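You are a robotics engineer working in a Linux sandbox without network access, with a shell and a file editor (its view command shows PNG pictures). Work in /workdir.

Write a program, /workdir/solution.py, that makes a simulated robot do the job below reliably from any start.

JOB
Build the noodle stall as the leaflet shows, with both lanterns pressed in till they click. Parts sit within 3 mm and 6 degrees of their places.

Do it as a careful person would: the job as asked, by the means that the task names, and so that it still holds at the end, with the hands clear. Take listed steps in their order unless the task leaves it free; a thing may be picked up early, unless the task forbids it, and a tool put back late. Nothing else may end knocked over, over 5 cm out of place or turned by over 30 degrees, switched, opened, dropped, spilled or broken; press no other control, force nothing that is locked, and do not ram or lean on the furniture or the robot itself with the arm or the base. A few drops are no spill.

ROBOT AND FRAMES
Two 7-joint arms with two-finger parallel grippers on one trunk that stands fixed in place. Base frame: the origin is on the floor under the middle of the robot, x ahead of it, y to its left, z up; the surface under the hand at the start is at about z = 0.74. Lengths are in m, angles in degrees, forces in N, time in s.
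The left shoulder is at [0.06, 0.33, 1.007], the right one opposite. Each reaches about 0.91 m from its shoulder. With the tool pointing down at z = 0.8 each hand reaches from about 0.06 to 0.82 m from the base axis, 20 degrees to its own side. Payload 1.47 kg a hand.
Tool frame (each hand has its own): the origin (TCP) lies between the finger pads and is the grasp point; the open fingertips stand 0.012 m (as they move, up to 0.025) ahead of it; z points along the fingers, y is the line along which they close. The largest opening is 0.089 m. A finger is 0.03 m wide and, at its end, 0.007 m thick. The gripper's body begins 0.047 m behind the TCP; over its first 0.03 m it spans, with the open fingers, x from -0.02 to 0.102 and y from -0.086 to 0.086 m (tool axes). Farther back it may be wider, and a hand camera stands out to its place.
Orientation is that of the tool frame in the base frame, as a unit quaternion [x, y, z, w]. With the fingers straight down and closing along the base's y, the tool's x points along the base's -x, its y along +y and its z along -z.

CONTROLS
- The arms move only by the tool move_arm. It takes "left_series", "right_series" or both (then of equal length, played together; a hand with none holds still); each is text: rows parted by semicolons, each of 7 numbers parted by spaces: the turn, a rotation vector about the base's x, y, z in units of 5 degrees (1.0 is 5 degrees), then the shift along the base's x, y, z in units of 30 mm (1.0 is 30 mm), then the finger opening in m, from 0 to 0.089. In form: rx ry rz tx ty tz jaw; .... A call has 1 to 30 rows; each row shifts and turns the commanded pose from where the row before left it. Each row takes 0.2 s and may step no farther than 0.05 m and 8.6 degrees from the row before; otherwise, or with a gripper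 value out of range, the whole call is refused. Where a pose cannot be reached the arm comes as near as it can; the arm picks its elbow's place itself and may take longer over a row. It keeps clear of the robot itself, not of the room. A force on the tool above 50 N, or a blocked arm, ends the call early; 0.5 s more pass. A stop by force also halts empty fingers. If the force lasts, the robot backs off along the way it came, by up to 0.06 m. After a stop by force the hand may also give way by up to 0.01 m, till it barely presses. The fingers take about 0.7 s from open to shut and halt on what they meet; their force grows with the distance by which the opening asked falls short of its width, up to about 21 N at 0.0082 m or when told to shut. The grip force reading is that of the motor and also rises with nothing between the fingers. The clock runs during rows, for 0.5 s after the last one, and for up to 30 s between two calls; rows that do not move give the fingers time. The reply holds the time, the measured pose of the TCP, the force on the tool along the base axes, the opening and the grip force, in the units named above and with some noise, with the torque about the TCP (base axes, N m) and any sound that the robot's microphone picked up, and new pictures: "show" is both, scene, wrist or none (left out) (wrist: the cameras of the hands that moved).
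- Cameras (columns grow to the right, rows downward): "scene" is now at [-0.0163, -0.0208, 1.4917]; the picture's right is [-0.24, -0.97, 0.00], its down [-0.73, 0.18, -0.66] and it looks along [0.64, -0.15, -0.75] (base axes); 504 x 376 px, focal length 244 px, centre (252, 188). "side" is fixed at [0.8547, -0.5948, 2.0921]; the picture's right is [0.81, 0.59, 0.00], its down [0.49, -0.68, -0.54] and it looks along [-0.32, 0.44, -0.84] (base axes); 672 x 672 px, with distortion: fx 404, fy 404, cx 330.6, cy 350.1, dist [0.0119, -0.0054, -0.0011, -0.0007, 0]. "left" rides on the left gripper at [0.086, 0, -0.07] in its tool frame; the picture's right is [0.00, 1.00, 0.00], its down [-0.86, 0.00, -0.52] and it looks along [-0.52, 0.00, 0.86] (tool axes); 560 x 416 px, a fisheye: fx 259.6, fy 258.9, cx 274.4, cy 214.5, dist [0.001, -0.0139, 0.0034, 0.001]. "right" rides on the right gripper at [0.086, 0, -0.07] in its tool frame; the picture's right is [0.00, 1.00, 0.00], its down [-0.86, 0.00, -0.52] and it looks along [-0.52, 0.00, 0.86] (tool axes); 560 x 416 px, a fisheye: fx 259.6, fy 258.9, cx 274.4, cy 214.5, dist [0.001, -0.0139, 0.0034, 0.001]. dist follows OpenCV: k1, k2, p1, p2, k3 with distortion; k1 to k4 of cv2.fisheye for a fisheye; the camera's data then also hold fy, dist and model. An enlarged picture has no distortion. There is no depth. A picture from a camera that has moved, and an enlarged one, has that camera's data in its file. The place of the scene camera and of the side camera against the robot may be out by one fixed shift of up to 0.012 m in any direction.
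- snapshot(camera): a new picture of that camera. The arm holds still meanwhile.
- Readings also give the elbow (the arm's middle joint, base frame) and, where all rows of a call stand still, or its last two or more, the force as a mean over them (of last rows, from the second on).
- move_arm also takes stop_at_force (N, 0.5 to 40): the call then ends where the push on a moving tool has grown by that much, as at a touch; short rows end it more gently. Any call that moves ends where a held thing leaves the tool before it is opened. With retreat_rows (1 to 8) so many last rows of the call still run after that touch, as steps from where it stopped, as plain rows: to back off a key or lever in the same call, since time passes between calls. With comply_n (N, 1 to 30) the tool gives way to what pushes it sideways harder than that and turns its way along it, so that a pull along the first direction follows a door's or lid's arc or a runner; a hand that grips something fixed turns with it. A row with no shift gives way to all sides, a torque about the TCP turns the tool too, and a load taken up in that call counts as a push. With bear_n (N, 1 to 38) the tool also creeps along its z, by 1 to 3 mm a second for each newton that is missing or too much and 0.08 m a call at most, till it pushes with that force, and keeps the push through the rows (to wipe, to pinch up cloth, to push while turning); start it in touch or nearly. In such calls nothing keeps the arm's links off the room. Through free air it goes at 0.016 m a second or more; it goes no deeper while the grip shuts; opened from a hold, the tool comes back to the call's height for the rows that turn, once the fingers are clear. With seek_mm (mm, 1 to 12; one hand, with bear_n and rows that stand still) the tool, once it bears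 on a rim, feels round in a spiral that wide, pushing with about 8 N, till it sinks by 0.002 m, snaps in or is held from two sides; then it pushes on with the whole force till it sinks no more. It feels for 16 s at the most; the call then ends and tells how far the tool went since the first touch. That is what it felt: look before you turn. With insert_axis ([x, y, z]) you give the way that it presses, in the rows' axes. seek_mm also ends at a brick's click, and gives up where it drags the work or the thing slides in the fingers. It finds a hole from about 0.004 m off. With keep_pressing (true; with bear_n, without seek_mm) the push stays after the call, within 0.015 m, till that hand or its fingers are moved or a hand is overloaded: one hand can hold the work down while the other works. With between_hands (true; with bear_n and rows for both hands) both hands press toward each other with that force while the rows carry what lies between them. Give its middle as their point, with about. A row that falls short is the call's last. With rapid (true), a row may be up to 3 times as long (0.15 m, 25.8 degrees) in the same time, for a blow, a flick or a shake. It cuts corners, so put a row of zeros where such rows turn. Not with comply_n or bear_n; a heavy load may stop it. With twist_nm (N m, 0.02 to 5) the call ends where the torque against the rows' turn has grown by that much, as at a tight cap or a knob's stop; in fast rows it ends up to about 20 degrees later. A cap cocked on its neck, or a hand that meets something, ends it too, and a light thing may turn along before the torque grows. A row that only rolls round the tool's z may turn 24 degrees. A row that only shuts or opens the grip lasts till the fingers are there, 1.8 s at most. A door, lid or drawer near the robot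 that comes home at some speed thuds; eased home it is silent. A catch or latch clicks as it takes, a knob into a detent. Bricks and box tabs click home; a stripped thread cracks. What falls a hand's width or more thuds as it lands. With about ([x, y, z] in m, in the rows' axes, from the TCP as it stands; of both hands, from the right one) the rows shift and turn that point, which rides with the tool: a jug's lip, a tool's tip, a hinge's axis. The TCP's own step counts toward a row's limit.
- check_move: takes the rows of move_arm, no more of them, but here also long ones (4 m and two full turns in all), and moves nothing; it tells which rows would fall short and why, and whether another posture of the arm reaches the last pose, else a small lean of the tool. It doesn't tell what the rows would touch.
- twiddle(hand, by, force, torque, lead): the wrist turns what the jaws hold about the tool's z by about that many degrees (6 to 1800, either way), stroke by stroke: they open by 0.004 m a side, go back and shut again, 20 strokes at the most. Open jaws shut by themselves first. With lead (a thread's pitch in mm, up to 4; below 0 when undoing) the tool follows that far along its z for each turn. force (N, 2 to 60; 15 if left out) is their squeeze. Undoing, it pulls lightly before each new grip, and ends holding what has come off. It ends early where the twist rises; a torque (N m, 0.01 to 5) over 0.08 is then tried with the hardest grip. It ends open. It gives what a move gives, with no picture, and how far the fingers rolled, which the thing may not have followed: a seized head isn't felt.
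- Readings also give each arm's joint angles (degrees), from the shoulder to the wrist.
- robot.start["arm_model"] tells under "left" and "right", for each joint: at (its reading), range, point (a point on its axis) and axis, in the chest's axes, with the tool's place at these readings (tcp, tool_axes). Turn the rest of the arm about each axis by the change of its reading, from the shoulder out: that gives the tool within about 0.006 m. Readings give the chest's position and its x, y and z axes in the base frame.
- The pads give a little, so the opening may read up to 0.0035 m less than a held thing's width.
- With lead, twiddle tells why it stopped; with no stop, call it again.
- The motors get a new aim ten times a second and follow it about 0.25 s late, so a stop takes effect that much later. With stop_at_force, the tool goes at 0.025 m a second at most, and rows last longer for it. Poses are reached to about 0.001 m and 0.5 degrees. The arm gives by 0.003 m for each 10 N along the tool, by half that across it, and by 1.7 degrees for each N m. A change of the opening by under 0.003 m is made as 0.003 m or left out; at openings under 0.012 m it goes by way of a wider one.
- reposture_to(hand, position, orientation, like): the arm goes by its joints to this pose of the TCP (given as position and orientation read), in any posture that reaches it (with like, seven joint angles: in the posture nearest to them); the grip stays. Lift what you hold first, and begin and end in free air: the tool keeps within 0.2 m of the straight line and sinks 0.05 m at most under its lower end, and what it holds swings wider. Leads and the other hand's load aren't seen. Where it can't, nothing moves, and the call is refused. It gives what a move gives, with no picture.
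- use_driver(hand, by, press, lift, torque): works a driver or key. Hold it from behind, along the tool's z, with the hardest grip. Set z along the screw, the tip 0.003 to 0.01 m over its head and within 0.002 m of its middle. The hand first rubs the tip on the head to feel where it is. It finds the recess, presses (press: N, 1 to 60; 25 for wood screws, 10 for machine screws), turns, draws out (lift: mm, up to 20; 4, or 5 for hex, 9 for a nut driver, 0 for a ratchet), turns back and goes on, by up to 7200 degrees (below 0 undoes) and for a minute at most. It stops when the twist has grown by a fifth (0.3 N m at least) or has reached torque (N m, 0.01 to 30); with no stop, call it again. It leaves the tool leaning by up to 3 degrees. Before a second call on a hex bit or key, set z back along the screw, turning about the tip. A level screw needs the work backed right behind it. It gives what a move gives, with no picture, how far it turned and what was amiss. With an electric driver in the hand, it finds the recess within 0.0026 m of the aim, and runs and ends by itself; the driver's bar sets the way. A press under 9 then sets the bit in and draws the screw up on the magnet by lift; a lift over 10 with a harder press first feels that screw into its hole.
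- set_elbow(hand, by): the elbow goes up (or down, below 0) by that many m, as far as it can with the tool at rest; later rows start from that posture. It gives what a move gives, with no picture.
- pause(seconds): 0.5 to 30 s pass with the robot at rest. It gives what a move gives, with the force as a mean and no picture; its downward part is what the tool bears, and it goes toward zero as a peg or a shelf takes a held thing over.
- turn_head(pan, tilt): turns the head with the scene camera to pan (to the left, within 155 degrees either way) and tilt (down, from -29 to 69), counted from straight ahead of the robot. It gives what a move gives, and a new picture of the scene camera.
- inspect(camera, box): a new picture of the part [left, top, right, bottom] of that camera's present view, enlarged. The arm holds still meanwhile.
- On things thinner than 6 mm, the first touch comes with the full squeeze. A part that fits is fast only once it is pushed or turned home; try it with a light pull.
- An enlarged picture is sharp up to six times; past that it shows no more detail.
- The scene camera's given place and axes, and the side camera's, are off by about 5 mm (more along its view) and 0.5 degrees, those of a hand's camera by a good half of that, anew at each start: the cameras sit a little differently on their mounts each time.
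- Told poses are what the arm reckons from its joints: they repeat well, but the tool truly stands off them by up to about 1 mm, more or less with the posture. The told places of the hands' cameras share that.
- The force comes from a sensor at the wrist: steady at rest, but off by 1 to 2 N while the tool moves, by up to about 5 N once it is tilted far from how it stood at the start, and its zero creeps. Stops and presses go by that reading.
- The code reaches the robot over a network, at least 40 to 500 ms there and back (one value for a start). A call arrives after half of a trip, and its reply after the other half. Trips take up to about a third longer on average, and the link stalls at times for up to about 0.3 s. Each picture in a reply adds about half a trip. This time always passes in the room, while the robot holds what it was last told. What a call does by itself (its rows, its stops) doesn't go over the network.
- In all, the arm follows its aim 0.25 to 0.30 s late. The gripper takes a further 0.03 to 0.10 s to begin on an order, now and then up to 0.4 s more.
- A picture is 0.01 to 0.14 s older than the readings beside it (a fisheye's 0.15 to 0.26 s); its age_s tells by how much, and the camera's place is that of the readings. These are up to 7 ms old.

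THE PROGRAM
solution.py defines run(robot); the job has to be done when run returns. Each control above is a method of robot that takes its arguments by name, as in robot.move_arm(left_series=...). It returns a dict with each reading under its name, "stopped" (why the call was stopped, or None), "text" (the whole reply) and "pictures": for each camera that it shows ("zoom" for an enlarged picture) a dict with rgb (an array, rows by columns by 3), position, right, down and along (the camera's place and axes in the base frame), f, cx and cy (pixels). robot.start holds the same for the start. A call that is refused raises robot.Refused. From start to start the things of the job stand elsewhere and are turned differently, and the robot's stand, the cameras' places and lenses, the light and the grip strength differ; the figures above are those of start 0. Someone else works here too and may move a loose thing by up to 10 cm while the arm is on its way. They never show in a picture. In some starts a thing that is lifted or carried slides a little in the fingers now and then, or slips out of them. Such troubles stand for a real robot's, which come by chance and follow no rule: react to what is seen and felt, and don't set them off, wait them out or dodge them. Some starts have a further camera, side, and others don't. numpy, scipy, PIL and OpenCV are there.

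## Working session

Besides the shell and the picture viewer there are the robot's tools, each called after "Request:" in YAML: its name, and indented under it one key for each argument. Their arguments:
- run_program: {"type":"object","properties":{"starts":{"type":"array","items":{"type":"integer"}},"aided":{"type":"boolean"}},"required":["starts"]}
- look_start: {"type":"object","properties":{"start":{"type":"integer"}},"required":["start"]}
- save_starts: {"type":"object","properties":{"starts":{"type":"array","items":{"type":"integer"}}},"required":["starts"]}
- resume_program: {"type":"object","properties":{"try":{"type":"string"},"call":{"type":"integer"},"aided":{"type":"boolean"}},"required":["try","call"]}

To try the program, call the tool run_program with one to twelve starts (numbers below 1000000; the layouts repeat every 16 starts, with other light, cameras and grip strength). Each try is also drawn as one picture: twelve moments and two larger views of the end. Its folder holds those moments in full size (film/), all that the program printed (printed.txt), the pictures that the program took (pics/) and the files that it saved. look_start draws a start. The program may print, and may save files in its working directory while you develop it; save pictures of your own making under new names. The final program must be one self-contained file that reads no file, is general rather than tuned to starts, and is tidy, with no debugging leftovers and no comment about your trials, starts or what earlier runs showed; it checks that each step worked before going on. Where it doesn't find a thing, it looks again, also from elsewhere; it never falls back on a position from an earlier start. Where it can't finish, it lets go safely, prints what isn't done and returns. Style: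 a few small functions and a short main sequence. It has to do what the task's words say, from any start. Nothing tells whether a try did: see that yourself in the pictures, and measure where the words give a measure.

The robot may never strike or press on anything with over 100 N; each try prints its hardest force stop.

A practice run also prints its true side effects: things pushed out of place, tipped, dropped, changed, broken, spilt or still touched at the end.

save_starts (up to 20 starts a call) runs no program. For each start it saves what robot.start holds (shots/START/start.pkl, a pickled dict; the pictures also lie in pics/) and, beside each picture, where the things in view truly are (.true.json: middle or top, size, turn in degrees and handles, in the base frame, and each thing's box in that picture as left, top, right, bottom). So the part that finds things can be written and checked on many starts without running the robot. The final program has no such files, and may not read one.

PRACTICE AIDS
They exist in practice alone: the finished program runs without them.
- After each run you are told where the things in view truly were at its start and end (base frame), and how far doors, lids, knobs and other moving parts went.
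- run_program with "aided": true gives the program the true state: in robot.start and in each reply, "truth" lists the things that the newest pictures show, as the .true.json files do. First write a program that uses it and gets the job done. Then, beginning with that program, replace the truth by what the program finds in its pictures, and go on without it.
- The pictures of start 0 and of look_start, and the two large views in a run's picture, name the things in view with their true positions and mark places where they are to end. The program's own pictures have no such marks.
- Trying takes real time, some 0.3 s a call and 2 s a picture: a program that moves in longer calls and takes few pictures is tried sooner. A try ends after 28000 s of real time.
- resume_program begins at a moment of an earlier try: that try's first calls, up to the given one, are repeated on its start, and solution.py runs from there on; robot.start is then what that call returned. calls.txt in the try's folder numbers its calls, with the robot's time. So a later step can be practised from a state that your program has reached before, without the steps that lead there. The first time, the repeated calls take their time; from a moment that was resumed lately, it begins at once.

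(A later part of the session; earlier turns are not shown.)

```bash
cd /workdir; cat src/g_job.py; cat dev/debug.py; ls runs/041_start53 runs/041_start53/film
```

```text
# ---------------------------------------------------------------- the job

def choose(bench, kind, goal):
    """The best next transfer toward getting a part of that kind to the goal, and the part that it moves."""
    loose = [part for part in bench.parts if part.goal is None]
    spare = [part for part in loose if part.kind is kind]
    for part in loose:
        if part.T is None or part.lost:
            bench.search(part)
    options = [(plan_direct(part, goal, bench.arms, bench.ground(part)), part) for part in spare]
    if all(move.cost > 12 for move, _ in options):
        options += [(plan_detour(part, goal, bench.arms, bench.base.T, bench.ground(part)), part) for part in spare]
    if all(move.cost > 35 for move, _ in options) and not kind.round:
        options += [(plan_handover(part, goal, bench.arms, bench.ground(part)), part) for part in spare]
    move, part = min(options, key=lambda option: option[0].cost)
    if move.arm:
        return move, part
    for other in blockers(bench, part, loose):
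        place = bench.base.T @ next(place for sort, place in STEPS if sort is other.kind)
        move = plan_detour(other, place, bench.arms, bench.base.T, bench.ground(other))
        if move.arm:
            return move, other
    move = plan_drag(part, bench.arms, bench.ground(part), bench.floor)
    if move.arm:
        return move, part
    raise DeadEnd(f"there is no way to grip the {kind.name}")


def can_grip(bench, part, without):
    """Whether a hand could take hold of the part if these things were not there."""
    start = Station(part.kind, part.T, makeshift_grips(part.kind), bench.ground(part, *without))
    return bool(plan_transfer(start, start, bench.arms).arm)


def blockers(bench, part, loose):
    """The loose parts that keep the hands from this one, nearest first."""
    near = sorted(loose, key=lambda other: norm(other.corners - part.hub, axis=1).min())[:7]
    near = [other for other in near if other is not part]
    if not can_grip(bench, part, near):
        return []
    for other in near[::-1]:
        rest = [each for each in near if each is not other]
        near = rest if can_grip(bench, part, rest) else near
    return near


def approach(bench, kind, goal):
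    """Bring the open hand over the part to take next and make sure of it. Returns the part and its transfer."""
    for again in range(6):
        move, part = choose(bench, kind, goal)
        arm, before, least = move.arm, part.T, 0.5 - 0.03 * again if again or part.kind.round else 0.78
        if arm.twisted():
            bench.park(arm)
        arm.jaw = LOOKING_JAW
        part.failed_takes.append((arm, move.here))
        bench.travel(arm, raised(move.here, bench.headroom(arm, move.here, 45)), [move.here])
        view = arm.look(part.corners)
        if measure(part, [view], bench.things(part), (STEADY, RESTING)) < least:
            part.T, part.lost = before, True
        elif part.kind.twin and part.origin is not None and upside_down(part, view, bench.things(part)):
            part.T = part.overturned()
        elif max(map(norm, part.error(before))) < 6:
            return part, move._replace(here=part.T @ inv(before) @ move.here)
        part.failed_takes.pop()
    raise Trouble(f"the {kind.name} does not stay in its place")


def take(part, move):
    """Grip the part as planned, and lift it. For one that lies flat, the fingertips first feel for the floor."""
    arm, here, flat = move.arm, move.here, not part.kind.round and abs(part.T[2, 0]) > 0.9
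    if flat and abs(here[2, 1]) < 0.05:
        here = pose(here[:3, 3], swing(here[:3, 1], here[:3, 1] * (1, 1, 0))) @ pose(turn=rotvec(here))
    way, gap = (here[:3, 2], 25) if abs(here[2, 1]) > 0.3 else (-Z, 15)
    entry, arm.jaw = pose(-gap * way) @ here, move.grip.opening
    arm.settle(raised(entry, max(arm.T[2, 3] - entry[2, 3], 5)), 0.6)

    def left():
        return dot((here - arm.T)[:3, 3], way)

    if arm.lower(arm.aim[2, 3] - entry[2, 3], 6, 5) or arm.lower(left() + 7 * flat, 5, 2, way):
        if left() > 2.5:
            raise Trouble(f"the fingers met something on the way to the {part.kind.name}")
        arm.move(pose(-max(1.5, fingertip(move.grip.width) - fingertip(arm.jaw) + 0.5) * way) @ arm.aim)
    clasp(part, move._replace(here=here))
    part.origin = part.T
    part.failed_takes.clear()
    arm.move(raised(arm.aim, 25), 4)


def clasp(part, move):
    """Shut the hand, which has come to its pose round the part, and see that it has hold of it."""
    arm, width, offset = move.arm, move.grip.width, inv(move.arm.T) @ move.here
    if abs(offset[1, 3]) > 2.5:
        raise Trouble(f"the hand does not get to the {part.kind.name}")
    arm.grip(max(width - part.kind.squeeze, 0))
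    if not max(arm.jaw + 2, width - 3.5 if move.final else 0) < arm.width < width + 2:
        part.lost = True
        raise Trouble(f"the fingers missed the {part.kind.name}")
    arm.load, arm.span = part, arm.width
    arm.hold = pose(offset[:3, 3] * (1, 0, 1), rotvec(offset) * Y) @ inv(move.here) @ part.T


def drag(part, move):
    """Set the shut fingers lightly on the part, and draw it along."""
    arm, part.lost = move.arm, True
    arm.grip(0)
    arm.settle(raised(move.here, 10), 0.6)
    if arm.lower(15, 3, 1):
        shift = (move.there - move.here)[:3, 3] * (1, 1, 0)
        arm.move(raised(arm.aim, -1.5))
        arm.lower(norm(shift), 10, 3, unit(shift))
    arm.move(raised(arm.aim, 30), 6)


def hand_over(bench, move):
    """Hold the part out, and let the other hand take it."""
    giver, taker, grip, part = move.arm, move.relay.arm, move.relay.grip, move.arm.load
    bench.travel(giver, move.there)
    taker.jaw, ground = LOOKING_JAW, bench.ground()
    waits = part.T @ grip.pose @ pose(np.outer(range(-60, -200, -20), Z))
    if not bench.steer(taker, waits[np.argmax(ground.rise(taker, waits, taker.outline()) < 0)], [move.relay.here]):
        raise Trouble(f"the {taker.side} hand cannot come to the other")
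    try:
        taker.move(waits[0])
        measure(part, [giver.look(part.corners)], [taker.hand()], (HELD, SLID), giver.T)
        giver.hold = inv(giver.T) @ part.T
        if measure(part, [taker.look(part.corners)], [giver.hand()], [(4, 4, 4, 1.5, 1.5, 1.5)]) < 0.4:
            raise Trouble(f"the {part.kind.name} is not to be seen in the hand")
        T, taker.jaw = part.T @ grip.pose, grip.opening + 6
        taker.settle(T @ pose(-30 * Z), 0.6)
        if taker.lower(30, 4, 3, T[:3, 2]):
            raise Trouble(f"the fingers met something on the way to the {part.kind.name}")
        clasp(part, move.relay._replace(here=T))
        giver.load, part.origin = None, pose((*carry(part.origin, part.kind.hub)[:2], bench.floor(None)), rotvec(move.relay.there @ taker.hold))
    finally:
        holder, free = (taker, giver) if taker.load else (giver, taker)
        free.grip(min(free.width + 2 * GAP, WIDEST_JAW))
        free.move(free.aim @ pose(-90 * Z), 8)
        bench.park(free)
        bench.busy = holder


def adapt(bench, kind, seat, views):
    """The seat, moved along with the parts that bear it as the pictures show them."""
    bearers = [part for part in bench.parts if part.kind is kind.bearer and part.goal is not None and part.kind.bearer]
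    meant, found = [], []
    for part in bearers:
        seen = Thing(part.kind, part.T)
        if fit(seen, views, bench.things(part), STEADY) > 0.6 and seen.sits(part.goal):
            part.T = seen.T
        marks = part.kind.hub + np.outer(PAIR, 50 * Y)
        meant.append(carry(part.aligned(part.goal), marks))
        found.append(carry(part.T, marks))
    if not bearers:
        return seat
    meant, found = np.concatenate(meant), np.concatenate(found)
    a, b = ((points - points.mean(0))[:, :2] @ (1, 1j) for points in (meant, found))
    return pose(found.mean(0), np.angle(np.vdot(a, b), deg=True) * Z) @ pose(-meant.mean(0)) @ seat


def sight(bench, arm, seat):
    """Measure how the part lies in the hand and where its seat is. Returns that seat."""
    part = arm.load
    views = bench.watch(arm, np.r_[part.corners, carry(seat, part.shape.corners)])
    if measure(part, views, bench.things(part), (HELD, SLID, SLID * (2, 1, 2, 1, 2, 1)), arm.T) < 0.4:
        raise Trouble(f"the {part.kind.name} is not to be seen in the hand")
    arm.hold = inv(arm.T) @ part.T
    return adapt(bench, part.kind, seat, views)


def push_home(arm, T):
    """From just over the seat, take the tool down to this pose. Returns whether the part went in."""
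    kind = arm.load.kind

    def height():
        return arm.T[2, 3] - T[2, 3]

    arm.settle(raised(T, kind.sink + 5))
    if kind.bearer is POST and not (arm.dab(5) and arm.dab(7)):
        return False
    arm.lower(height() + 4, 6, 1)
    if arm.jaw:
        arm.grip(0)
    if height() > (3 if kind is LANTERN else 1.5):
        arm.press(7)
    if not kind.bearer and height() > kind.sink - 2.5:
        arm.seek(3, 6)
    if kind is LANTERN:
        return height() < 6.5 and (arm.press(20) or arm.press(28) or height() < 0.8)
    return height() < 2.5


def insert(bench, arm, seat):
    """Put the held part into its seat. A card goes in by the corner under the hand's camera first."""
    part, kind, sink = arm.load, arm.load.kind, arm.load.kind.sink
    T, lead = seat @ inv(arm.hold), -kind.lead * np.sign(arm.hold[0, 1]) * X
    bench.travel(arm, raised(T, bench.headroom(arm, T, sink + 15)), [T])
    for aside in (0, 0, -0.6, 0.6, -1.2, 1.2, -0.3, 0.3):
        T = sight(bench, arm, seat) @ pose(aside * X, lead) @ inv(arm.hold)
        height = arm.aim[2, 3] - T[2, 3]
        if height > sink + 25:
            arm.move(raised(T, height))
            if arm.lower(height - sink - 15, 6, 5):
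                raise Trouble(f"the {part.kind.name} met something over its place")
            T = sight(bench, arm, seat) @ pose(aside * X, lead) @ inv(arm.hold)
        if push_home(arm, T) and (kind is LANTERN or part.sits(sight(bench, arm, seat))):
            return
        arm.move(raised(arm.aim, T[2, 3] + sink + 8 - arm.T[2, 3]), 3)
    raise Trouble(f"the {part.kind.name} does not go in")


def let_go(bench, arm):
    """Open the hand and take it up clear of the part."""
    arm.load = None
    arm.grip(min(max(arm.span + 2 * GAP, 16), WIDEST_JAW))
    arm.move(raised(arm.aim, 20), 4)
    arm.move(raised(arm.aim, bench.headroom(arm, arm.aim, 20)))
    arm.grip(LOOKING_JAW)


def set_down(bench, arm, T):
    """Put the held part down on the mat, with the tool in about this pose."""
    bench.travel(arm, raised(T, bench.headroom(arm, T, 20)), [T])
    arm.settle(arm.aim, 0.8)
    arm.lower(arm.T[2, 3] - T[2, 3] - 4, 6, 5) or arm.lower(12, 4, 1)
    arm.load.lost = True
    let_go(bench, arm)


def back_off(bench):
    """After a mishap: take the working hand straight up, and put what it holds back where it came from."""
    arm = bench.busy
    if arm:
        arm.aim = arm.T
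        if not arm.load and arm.width > arm.jaw + 1.5:
            arm.grip(min(max(arm.width + 6, 16), WIDEST_JAW))
        arm.follow(steps_to(arm.aim, raised(arm.aim, bench.headroom(arm, arm.aim, 30)), 6))
        if arm.load:
            with suppress(Trouble):
                set_down(bench, arm, raised(arm.load.origin, 3) @ inv(arm.hold))


def advance(bench, kind, goal):
    """Make one move toward getting a part of that kind to the goal. Returns whether one sits there now."""
    part, move = approach(bench, kind, goal)
    if not move.grip:
        drag(part, move)
        return False
    take(part, move)
    if move.relay:
        hand_over(bench, move)
        move = move.relay
    arm = move.arm
    if not move.final:
        part.detours += 1
        set_down(bench, arm, move.there)
        return False
    part.failed_puts.append((arm, move.there))
    insert(bench, arm, Thing(kind, move.there @ arm.hold).aligned(goal))
    let_go(bench, arm)
    part.lost = fit(part, bench.watch(arm, part.corners), bench.things(part), STEADY) < 0.5
    if kind is LANTERN or not part.lost and part.sits(goal):
        part.T, part.goal, part.lost = part.T if kind.bearer else part.aligned(goal), goal, False
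    return part.goal is goal


def build_in(bench, kind, goal):
    for _ in range(12):
        try:
            if advance(bench, kind, goal):
                return
        except Trouble as trouble:
            print(f"Trying again: {trouble}.")
            back_off(bench)
    raise DeadEnd(f"the {kind.name} could not be put in")


def prepare(bench):
    bench.find_base()
    bench.find_leaflet()
    for rank, arm in enumerate(sorted(bench.arms, key=lambda arm: norm(arm.shoulder - bench.base.hub))):
        bench.calibrate(arm, rank == 0)
    bench.survey()


def unfinished(bench):
    """The leaflet's steps that are still to do."""
    steps = [(kind, goal if bench.base.T is None else bench.base.T @ goal) for kind, goal in STEPS]
    return [(kind, goal) for kind, goal in steps
            if not any(part.kind is kind and np.array_equal(part.goal, goal) for part in bench.parts)]


def build(bench):
    for kind, goal in unfinished(bench):
        build_in(bench, kind, goal)


def withdraw(bench):
    """Lay down what is still held, and take the working hand away from the stall."""
    with suppress(Trouble):
        back_off(bench)
    with suppress(Trouble):
        if bench.busy:
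            bench.park(bench.busy)


def run(robot):
    bench = Bench(robot)
    try:
        prepare(bench)
        build(bench)
    except (Trouble, DeadEnd) as reason:
        print(f"Stopping: {reason}.")
    withdraw(bench)
    missing = [kind.name for kind, _ in unfinished(bench)]
    print(f"Not put in: {', '.join(missing)}." if missing else "The stall is built.")
# ======================================================= DEVELOPMENT ONLY
import pickle, time, traceback, base64
np.set_printoptions(precision=2, suppress=True, linewidth=200)
_LOG = dict(views=[], fits=[], finds=[], states=[]); _S = dict(clock=0, t0=time.time(), bench=None, depth=0, zoom=0, calls=0)
_F = []
def _say(*a):
    if not _F: _F.append(open('debug.txt', 'w'))
    print(f"[{_S['clock']:.0f}|{_S['calls']}]", *a, file=_F[0], flush=True)
def _rel(T):
    B = _S['bench'].base.T
    T = T if B is None else inv(B) @ T
    return f"{T[:3,3].round(1)} tilt {min(angle(T[:3,2],Z),angle(T[:3,2],-Z)):.1f} yaw {np.degrees(np.arctan2(T[1,0],T[0,0])):.1f}"
def _off(part, goal):
    G = part.aligned(goal); return f"foot {(part.T - G)[:3, 3]} rot {rotvec(part.T @ inv(G))}"
def _wrap(owner, name):
    def deco(f):
        old = owner[name] if isinstance(owner, dict) else getattr(owner, name)
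        new = lambda *a, **k: f(old, *a, **k)
        owner.__setitem__(name, new) if isinstance(owner, dict) else setattr(owner, name, new)
    return deco
_G = globals()
class _Abort(BaseException): pass
class _Proxy:
    def __init__(s, r): s.r, s.start, s.Refused = r, r.start, r.Refused
    def __getattr__(s, n):
        def call(**k):
            _S['calls'] += 1
            if _S['clock'] > 2300: raise _Abort
            try: reply = getattr(s.r, n)(**k)
            except s.Refused as e: _S['text'] = f'REFUSED {e}'; _say('  REFUSED', n, str(e)[:150]); raise
            _S['clock'] = reply.get('clock', _S['clock']); _S['text'] = reply['text']; return reply
        return call
def _state(things): return [(t.kind.name, t.T.copy()) for t in things if t.T is not None]
def _slim(p): return {k: (v.shape if k == 'rgb' else np.asarray(v).tolist()) for k, v in p.items()}
def _fat(p): return dict(p, rgb=np.zeros(p['rgb']))
def _dump(b):
    arms = [{k: (_slim(v) if k == 'lens' else b.parts.index(v) if k == 'load' and v else v) for k, v in vars(a).items() if k not in ('robot', 'reply')} for a in b.arms]
    return pickle.dumps(dict(arms=arms, busy=b.busy and b.busy.side, head=(_slim(b.head.lens), b.head.drift), base=b.base.T, leaflet=b.leaflet.T, parts=[(p.T, p.goal, p.lost) for p in b.parts], origins=[p.origin for p in b.parts], calls=_S['calls']))
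def _restore(robot, data):
    d = pickle.loads(data); b = Bench.__new__(Bench); b.head, b.arms = Head.__new__(Head), []; vars(b.head).update(robot=robot, lens=_fat(d['head'][0]), drift=d['head'][1])
    b.base, b.leaflet, b.parts = Thing(BASE, d['base']), Thing(LEAFLET, d['leaflet']), [Thing(k) for k, _ in PACKED]
    for p, (T, goal, *lost) in zip(b.parts, d['parts']): p.T, p.goal, p.lost = T, goal, any(lost)
    for p, T in zip(b.parts, d.get('origins', ())): p.origin = T
    for a in d['arms']:
        arm = Arm.__new__(Arm); arm.bias = a['force']; arm.span = a['width']; arm.joints = np.array([0, 0, 0, 0, 0, 90, 0]); arm.turn_sign = 1 if a['side'] == 'right' else -1; vars(arm).update(a, robot=robot, lens=_fat(a['lens']), load=None if a['load'] is None else b.parts[a['load']]); b.arms.append(arm)
    b.busy = next((a for a in b.arms if a.side == d['busy']), None); _S.update(bench=b, calls=d['calls']); return b
def _mark(label, *extra): _LOG['states'].append((_S['calls'], label, _dump(_S['bench']), extra))
@_wrap(Bench, '__init__')
def _(old, s, robot): _S['bench'] = s; old(s, robot)
@_wrap(Arm, 'read')
def _(old, s, reply):
    old(s, reply); s.reply = reply
    extra = [l for l in reply['text'].split('\n') if not l.startswith(('clock', 'left_', 'right_', 'chest', 'head', 'stopped')) and 'joints allow' not in l]
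    if reply['stopped'] and 'as was asked' not in reply['stopped'] or extra: _say('    !', (reply['stopped'] or '').split('hand): ')[-1][:110], '|', ' / '.join(extra)[:200])
@_wrap(Arm, 'follow')
def _(old, s, path, **k):
    ok = old(s, path, **k); d = (s.T - path[-1])[:3, 3]
    if ok and not k and norm(d) > 1.8: _say('      off by', d, s.reply[s.side + '_joint angles'])
    if not ok and not k: _say('    follow failed', s.side, 'want', _rel(path[-1]), 'at', _rel(s.T), s.reply[s.side + '_joint angles'], s.force)
    return ok
@_wrap(Arm, 'reaches')
def _(old, s, path):
    r = old(s, path)
    if not r and _S.get('nr') != _S['calls'] - 1: _say('      no reach', _S.get('text', '').replace('\n', ' ')[:150])
    if not r: _S['nr'] = _S['calls']
    return r
@_wrap(Bench, 'travel')
def _(old, s, arm, *a):
    old(s, arm, *a); j = np.array(arm.reply[arm.side + '_joint angles'])
    if arm.load or abs(j[[0, 2, 4]]).max() > 110 or j[5] < 15: _say('      joints', arm.side, j.round())
@_wrap(Arm, 'lift_elbow')
def _(old, s):
    T = s.T; j = s.reply[s.side + '_joint angles'] if hasattr(s, 'reply') else 0; old(s)
    if norm((s.T - T)[:3, 3]) > 1.5 or T is not s.T and 'reach' in s.text: _say('      elbow moved tool', (s.T - T)[:3, 3], j, s.reply[s.side + '_joint angles'])
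@_wrap(Arm, 'lower')
def _(old, s, distance, force, *a):
    z = s.T[2, 3]; r = old(s, distance, force, *a)
    if r or s.load: _say(f'    lower {distance:.1f} F{force}: went {z - s.T[2, 3]:.1f} hit {r} f {s.force}', s.load and _rel(s.load.T) or '')
    return r
@_wrap(Arm, 'seek')
def _(old, s, *a):
    T = s.T; r = old(s, *a); _say('    seek', a, 'went', (s.T - T)[:3, 3], 'f', s.force, s.load and _rel(s.load.T) or ''); return r
@_wrap(Arm, 'press')
def _(old, s, *a):
    T = s.T; r = old(s, *a); _say('    press', a, 'went', (s.T - T)[:3, 3], 'f', s.force, s.load and _rel(s.load.T) or ''); return r
@_wrap(Arm, 'relax')
def _(old, s, *a):
    T, f = s.T, s.force; r = old(s, *a)
    if s.T is not T: _say('      relax from f', f, 'went', (s.T - T)[:3, 3], rotvec(s.T @ inv(T)))
@_wrap(Arm, 'grip')
def _(old, s, w):
    old(s, w)
    if w < s.width - 1.5 or w == 0: _say('    shut', s.side, f'{s.width:.1f}', _rel(s.T), 'roll', round(s.roll), 'f', s.force)
@_wrap(Arm, 'correct')
def _(old, s, change):
    T = _S['bench'].base.T; old(s, change); d = (change @ T - T)[:3, 3]
    if norm(d) > 1.5: _say('    corrected', s.side, d, rotvec(change))
@_wrap(_G, 'enlarge')
def _(old, robot, camera, *a):
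    p = old(robot, camera, *a); p['n'] = _S['zoom']; p['call'] = _S['calls']; _S['zoom'] += 1; return p
@_wrap(View, '__init__')
def _(old, s, picture, *a):
    old(s, picture, *a); s.n = picture.get('n')
    b = _S['bench']; arm = b.busy or b.arms[0]
    _LOG['views'].append(dict(picture={k: v for k, v in picture.items() if k != 'rgb'}, camera=s.T, tool=arm.T, width=[round(arm.width)]))
@_wrap(_G, 'fit')
def _(old, thing, views, others, spread, *a, **k):
    T0 = thing.T.copy(); cams = [v.T.copy() for v in views]; r = old(thing, views, others, spread, *a, **k)
    if not _S['depth']:
        _LOG['fits'].append(dict(kind=thing.kind.name, T0=T0, T=thing.T.copy(), views=[v.n for v in views], cams=cams, others=_state(others), spread=spread, a=a, k=k, r=r))
        d = carry(thing.T, thing.kind.hub) - carry(T0, thing.kind.hub)
        if r < 0.62 or thing.kind is not BASE and (norm(d) > 0.6 or norm(rotvec(thing.T @ inv(T0))) > 1.2):
            _say(f"  fit#{len(_LOG['fits'])-1}", thing.kind.name, [v.n for v in views], f"{r:.2f}", 'moved', d.round(1), rotvec(thing.T @ inv(T0)).round(1))
    return r
@_wrap(Bench, 'find')
def _(old, s, thing, views, *a):
    others = _state(s.things(thing)); _S['depth'] += 1
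    try: r = old(s, thing, views, *a)
    finally: _S['depth'] -= 1
    _LOG['finds'].append(dict(kind=thing.kind.name, T=thing.T, views=[v.n for v in views], others=others))
    _say(f"  find#{len(_LOG['finds'])-1}", thing.kind.name, views[-1].n, r and _rel(thing.T)); return r
@_wrap(_G, 'best_fit')
def _(old, *a):
    _S['depth'] += 1
    try: return old(*a)
    finally: _S['depth'] -= 1
@_wrap(Bench, 'calibrate')
def _(old, s, arm, *a):
    old(s, arm, *a); _say('calibrated', arm.side, arm.correction[:3, 3], rotvec(arm.correction), 'base', s.base.T[:3, 3], rotvec(s.base.T))
@_wrap(_G, 'build_in')
def _(old, b, kind, goal):
    _say('STEP', kind.name, _rel(goal)); _mark('step')
    try: old(b, kind, goal)
    except DeadEnd as e:
        _say('  DEADEND', e); print('DEADEND', e)
        if b.busy and b.busy.load or not _G.get('_GO_ON'): raise
        _S['skipped'] = _S.get('skipped', 0) + 1
        if _S['skipped'] > 2: raise
    for part in b.parts:
        if part.goal is goal: _say('  DONE', kind.name, _off(Thing(kind, _LOG['fits'][-1]['T']), goal))
@_wrap(_G, 'insert')
def _(old, b, arm, seat, *a):
    _mark('insert', seat); return old(b, arm, seat, *a)
@_wrap(_G, 'back_off')
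def _(old, b, *a):
    old(b, *a); _mark('mishap')
@_wrap(_G, 'choose')
def _(old, *a):
    t = time.time(); m, part = old(*a)
    if m.cost > 9 or not m.final: _say('  plan', part.kind.name, _rel(part.T), f'cost {m.cost:.1f} final {m.final} {time.time() - t:.0f}s')
    return m, part
@_wrap(Arm, 'untwist')
def _(old, s):
    j = s.joints; old(s); _say('      untwist', s.side, j.round(), s.joints.round())
@_wrap(_G, 'sight')
def _(old, b, arm, seat):
    r = old(b, arm, seat); _say('  sight', _off(arm.load, r), '| seat', (r - seat)[:3, 3] if arm.load.kind.bearer else ''); return r
@_wrap(Trouble, '__init__')
def _(old, s, *a):
    old(s, *a); _say('  TROUBLE', *a); _S['troubles'] = _S.get('troubles', 0) + 1
    if _S['troubles'] > 7: raise _Abort
@_wrap(_G, 'run')
def _(old, robot):
    try: (_G.get('_resumed') or old)(_Proxy(robot))
    except (Trouble, DeadEnd) as e: print("ENDED", e)
    except _Abort: print("ABORTED")
    except Exception: print(traceback.format_exc()[-900:])
    finally:
        _LOG['end'] = _state(_S['bench'].things()) if _S['bench'].base.T is not None else []
        pickle.dump(_LOG, open('log.pkl', 'wb')); _say('end', f"{time.time()-_S['t0']:.0f}s real")
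runs/041_start53:
calls.txt
debug.txt
film
film.png
log.pkl
pics
printed.txt
solution.py

runs/041_start53/film:
00_0s.png
01_37s.png
02_92s.png
03_143s.png
04_239s.png
05_343s.png
06_533s.png
07_736s.png
08_907s.png
09_1064s.png
10_1315s.png
11_1524s.png
```

View /workdir/runs/041_start53/film.png

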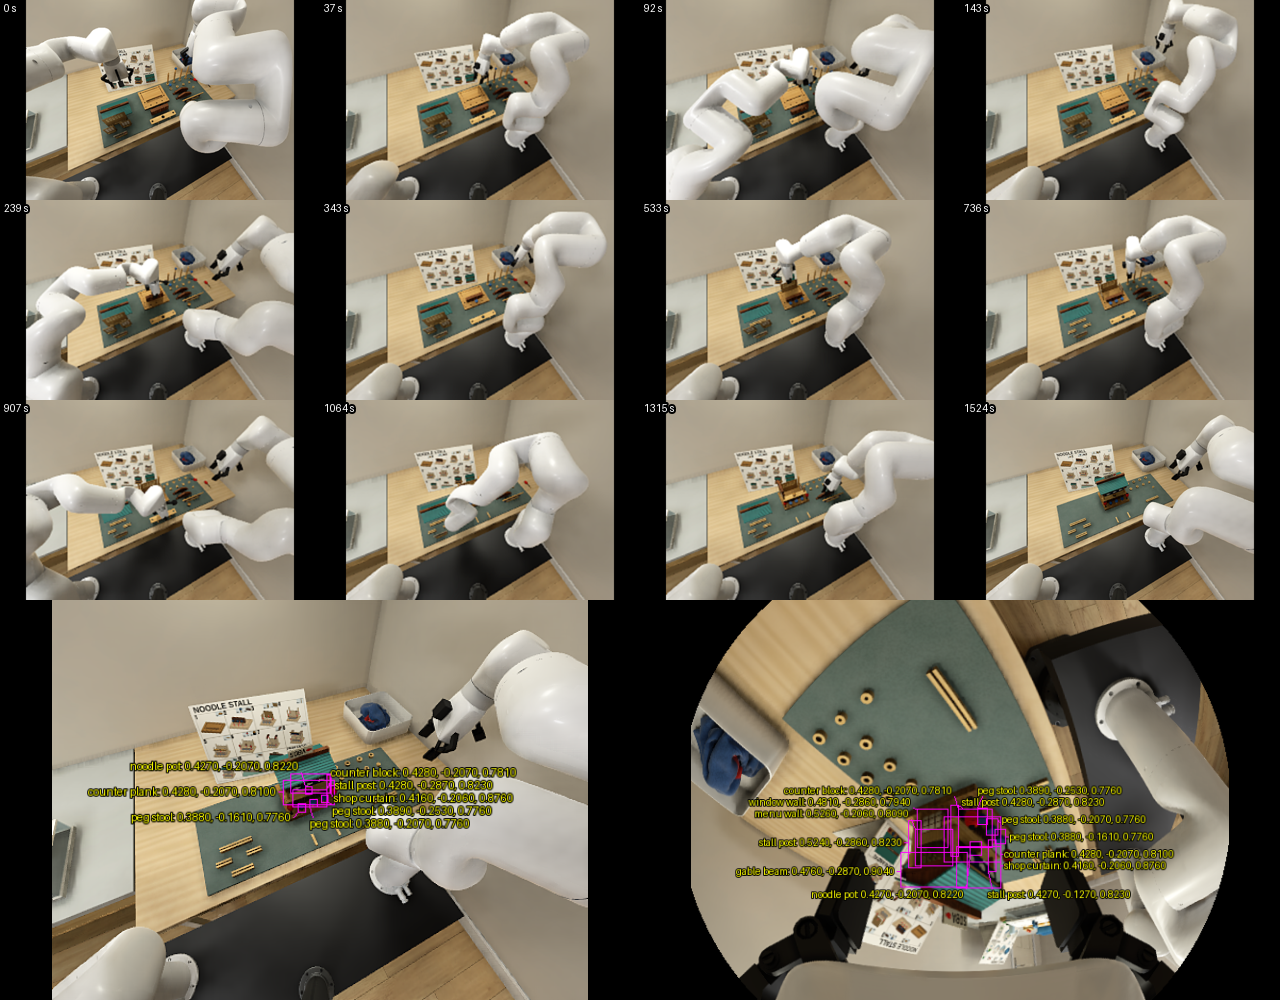

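```bash
cd /workdir; cat dev/end.py; cat dev/fits.py | head -50; sed -n '/STEP menu/,/DONE window/p' runs/041_start53/debug.txt | cut -c1-200 | head -70
```

```text
# end.py RUN...: the last close views of each run
from rep import *
ims=[]
for d in [d for a in sys.argv[1:] for d in sorted(glob.glob(f'/workdir/runs/*{a}*'))]:
    name=d.split('/')[-1]; r=Run(name); f=[f for f in r.log['fits'] if f['kind']=='sign']
    ns=f[-1]['views'] if f else sorted(r.v)[-3:]
    for n in ns[-2:]:
        im=(255*(r.view(n).rgb/255)**0.7).astype(np.uint8); cv2.putText(im,name,(4,14),0,.5,(255,0,255)); ims.append(im)
sheet(ims,4,sc=0.7)
# fits.py RUN cols i j k ...: overlays of the last view of these fits (append v for all views, z for a crop on the part)
from rep import *
r=Run(sys.argv[1]); ims=[]
for a in sys.argv[3:]:
    f,t,views,others=r.fit(int(re.sub(r'\D','',a))); t.T=f['T']
    for v in (views if 'v' in a else views[-1:]):
        im=overlay(P,v,[t]+[o for o in others if o.kind is BASE and 'b' in a],others+[t],f"{a} {f['kind']} {f['r']:.2f}",gamma=0.6)
        ims.append(im)
sheet(ims,int(sys.argv[2]),sc=float(__import__('os').environ.get('SC',1)))
[463|222] STEP menu wall [ 48.   0. -12.] tilt 0.0 yaw 0.0
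[471|225]   fit#80 menu wall [77] 0.85 moved [0.7 0.3 0.5] [-0.3  0.1  0. ]
[483|232]     shut right 3.9 [-114.6  300.1   90.7] tilt 0.7 yaw 89.9 roll -29 f [0.  0.2 0. ]
[491|235]       joints right [  9.   7.   6. 122.  -1.  51. -75.]
[491|239]   fit#85 menu wall [78, 79, 80, 81] 0.88 moved [ 0.1 -0.8  0.8] [0.8 0.2 0.3]
[491|239]   sight foot [ 0.38 -0.06 27.14] rot [0.9  0.14 0.22] | seat 
[496|241]       off by [ 0.16 -1.71 -0.95] [9.7, 8.0, 6.3, 122.5, -3.6, 49.7, -71.7]
[501|244]     lower 21.5 F6: went 3.1 hit True f [0.2 0.3 0.9] [49.1  0.7  2.4] tilt 0.9 yaw 0.1
[505|246]       relax from f [ 0.1 -0.9  6.4] went [-1.6 -0.3 -0.8] [-0.4   0.09  0.49]
[505|246]     press (7,) went [-1.1 -1.2 -1.8] f [ 0.6  0.2 -0.1] [47.1 -0.2  0.6] tilt 0.8 yaw 0.5
[523|247]     !  | the right tool went since the first touch: [-0.0003, 0.002, 0.0001]
[527|250]       relax from f [-0.3 -2.6  3.8] went [ 0.3 -0.4 -0.1] [0.08 0.25 0.56]
[527|250]     seek (3, 6) went [  0.69   1.59 -10.9 ] f [ 0.3 -0.2  0.5] [ 46.8   0.8 -10.3] tilt 1.3 yaw 0.9
[527|254]   fit#90 menu wall [82, 83, 84, 85] 0.85 moved [ 0.4 -0.8 -0.7] [ 0.4 -0.4 -0.1]
[527|254]   sight foot [-0.34  0.22  1.35] rot [-0.66  0.38  0.51] | seat 
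[536|262]   fit#95 menu wall [86, 87, 88, 89] 0.81 moved [ 0.8 -0.8 -0.5] [ 0.5  0.1 -0.1]
[536|262]   DONE menu wall foot [0.25 0.25 0.86] rot [-0.14  0.5   0.38]
[536|262] STEP window wall [  5. -80. -12.] tilt 0.0 yaw 90.0
[544|264]       off by [ 2.2   0.74 -1.04] [38.6, 20.3, 25.6, 109.4, -10.9, 52.6, -21.3]
[544|265]   fit#96 window wall [90] 0.97 moved [ 1.4 -0.9 -1.4] [ 0.7  0.  -0.3]
[553|269]     shut right 3.9 [-161.6  348.3   58.1] tilt 0.9 yaw 89.6 roll -20 f [0.  0.2 0.5]
[562|272]       off by [-3.29 -0.23  0.39] [5.5, -8.7, 0.3, 128.5, 0.1, 60.3, 5.7]
[562|272]       joints right [  6.  -9.   0. 128.   0.  60.   6.]
[562|276]   fit#101 window wall [91, 92, 93, 94] 0.84 moved [ 2.2 -0.5  1.3] [0.  1.  0.4]
[562|276]   sight foot [ -2.3  -0.8 123.4] rot [0.14 1.02 0.12] | seat 
[571|278]     lower 96.4 F6: went 96.1 hit False f [0.1 0.2 0. ] [  5.6 -79.9  15.3] tilt 2.2 yaw -89.9
[571|282]   sight foot [ 0.68  0.04 27.29] rot [0.33 2.04 0.09] | seat 
[583|287]     lower 21.5 F6: went 16.2 hit True f [-0.2  0.1  0.7] [  5.3 -79.8 -10.7] tilt 2.0 yaw -89.9
[583|291]   sight foot [0.63 0.1  1.25] rot [0.3  1.76 0.1 ] | seat 
[592|299]   fit#116 window wall [103, 104, 105, 106] 0.84 moved [-2.4  0.4 -1.2] [-0.2 -1.2 -0.5]
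[592|299]   DONE window wall foot [-0.27  0.3   0.06] rot [ 0.11  0.51 -0.36]
```

```bash
cd /workdir/dev; python3 end.py 041_ ; cd ..; awk 'length>120 {print FILENAME": "FNR": "length}' src/*.py; for d in runs/041_*; do echo $d $(grep -c "F1:.*hit True" $d/debug.txt) $(grep -c seek $d/debug.txt) $(tail -1 $d/debug.txt); done
```

```text
src/a_geometry.py: 156: 122
src/b_kit.py: 79: 122
src/c_vision.py: 167: 121
src/c_vision.py: 241: 126
src/d_arm.py: 251: 121
src/e_plan.py: 115: 124
src/e_plan.py: 164: 131
src/e_plan.py: 269: 122
src/e_plan.py: 283: 124
src/f_bench.py: 105: 127
src/f_bench.py: 107: 121
src/f_bench.py: 112: 121
src/f_bench.py: 129: 124
src/f_bench.py: 193: 123
src/g_job.py: 136: 144
runs/041_start52 8 0 [1632|941] end 1776s real
runs/041_start53 0 2 [1524|867] end 1671s real
runs/041_start54 0 0 [1637|958] end 1763s real
runs/041_start55 0 1 [1475|956] end 1722s real
runs/041_start64 5 0 [1456|921] end 1679s real
```

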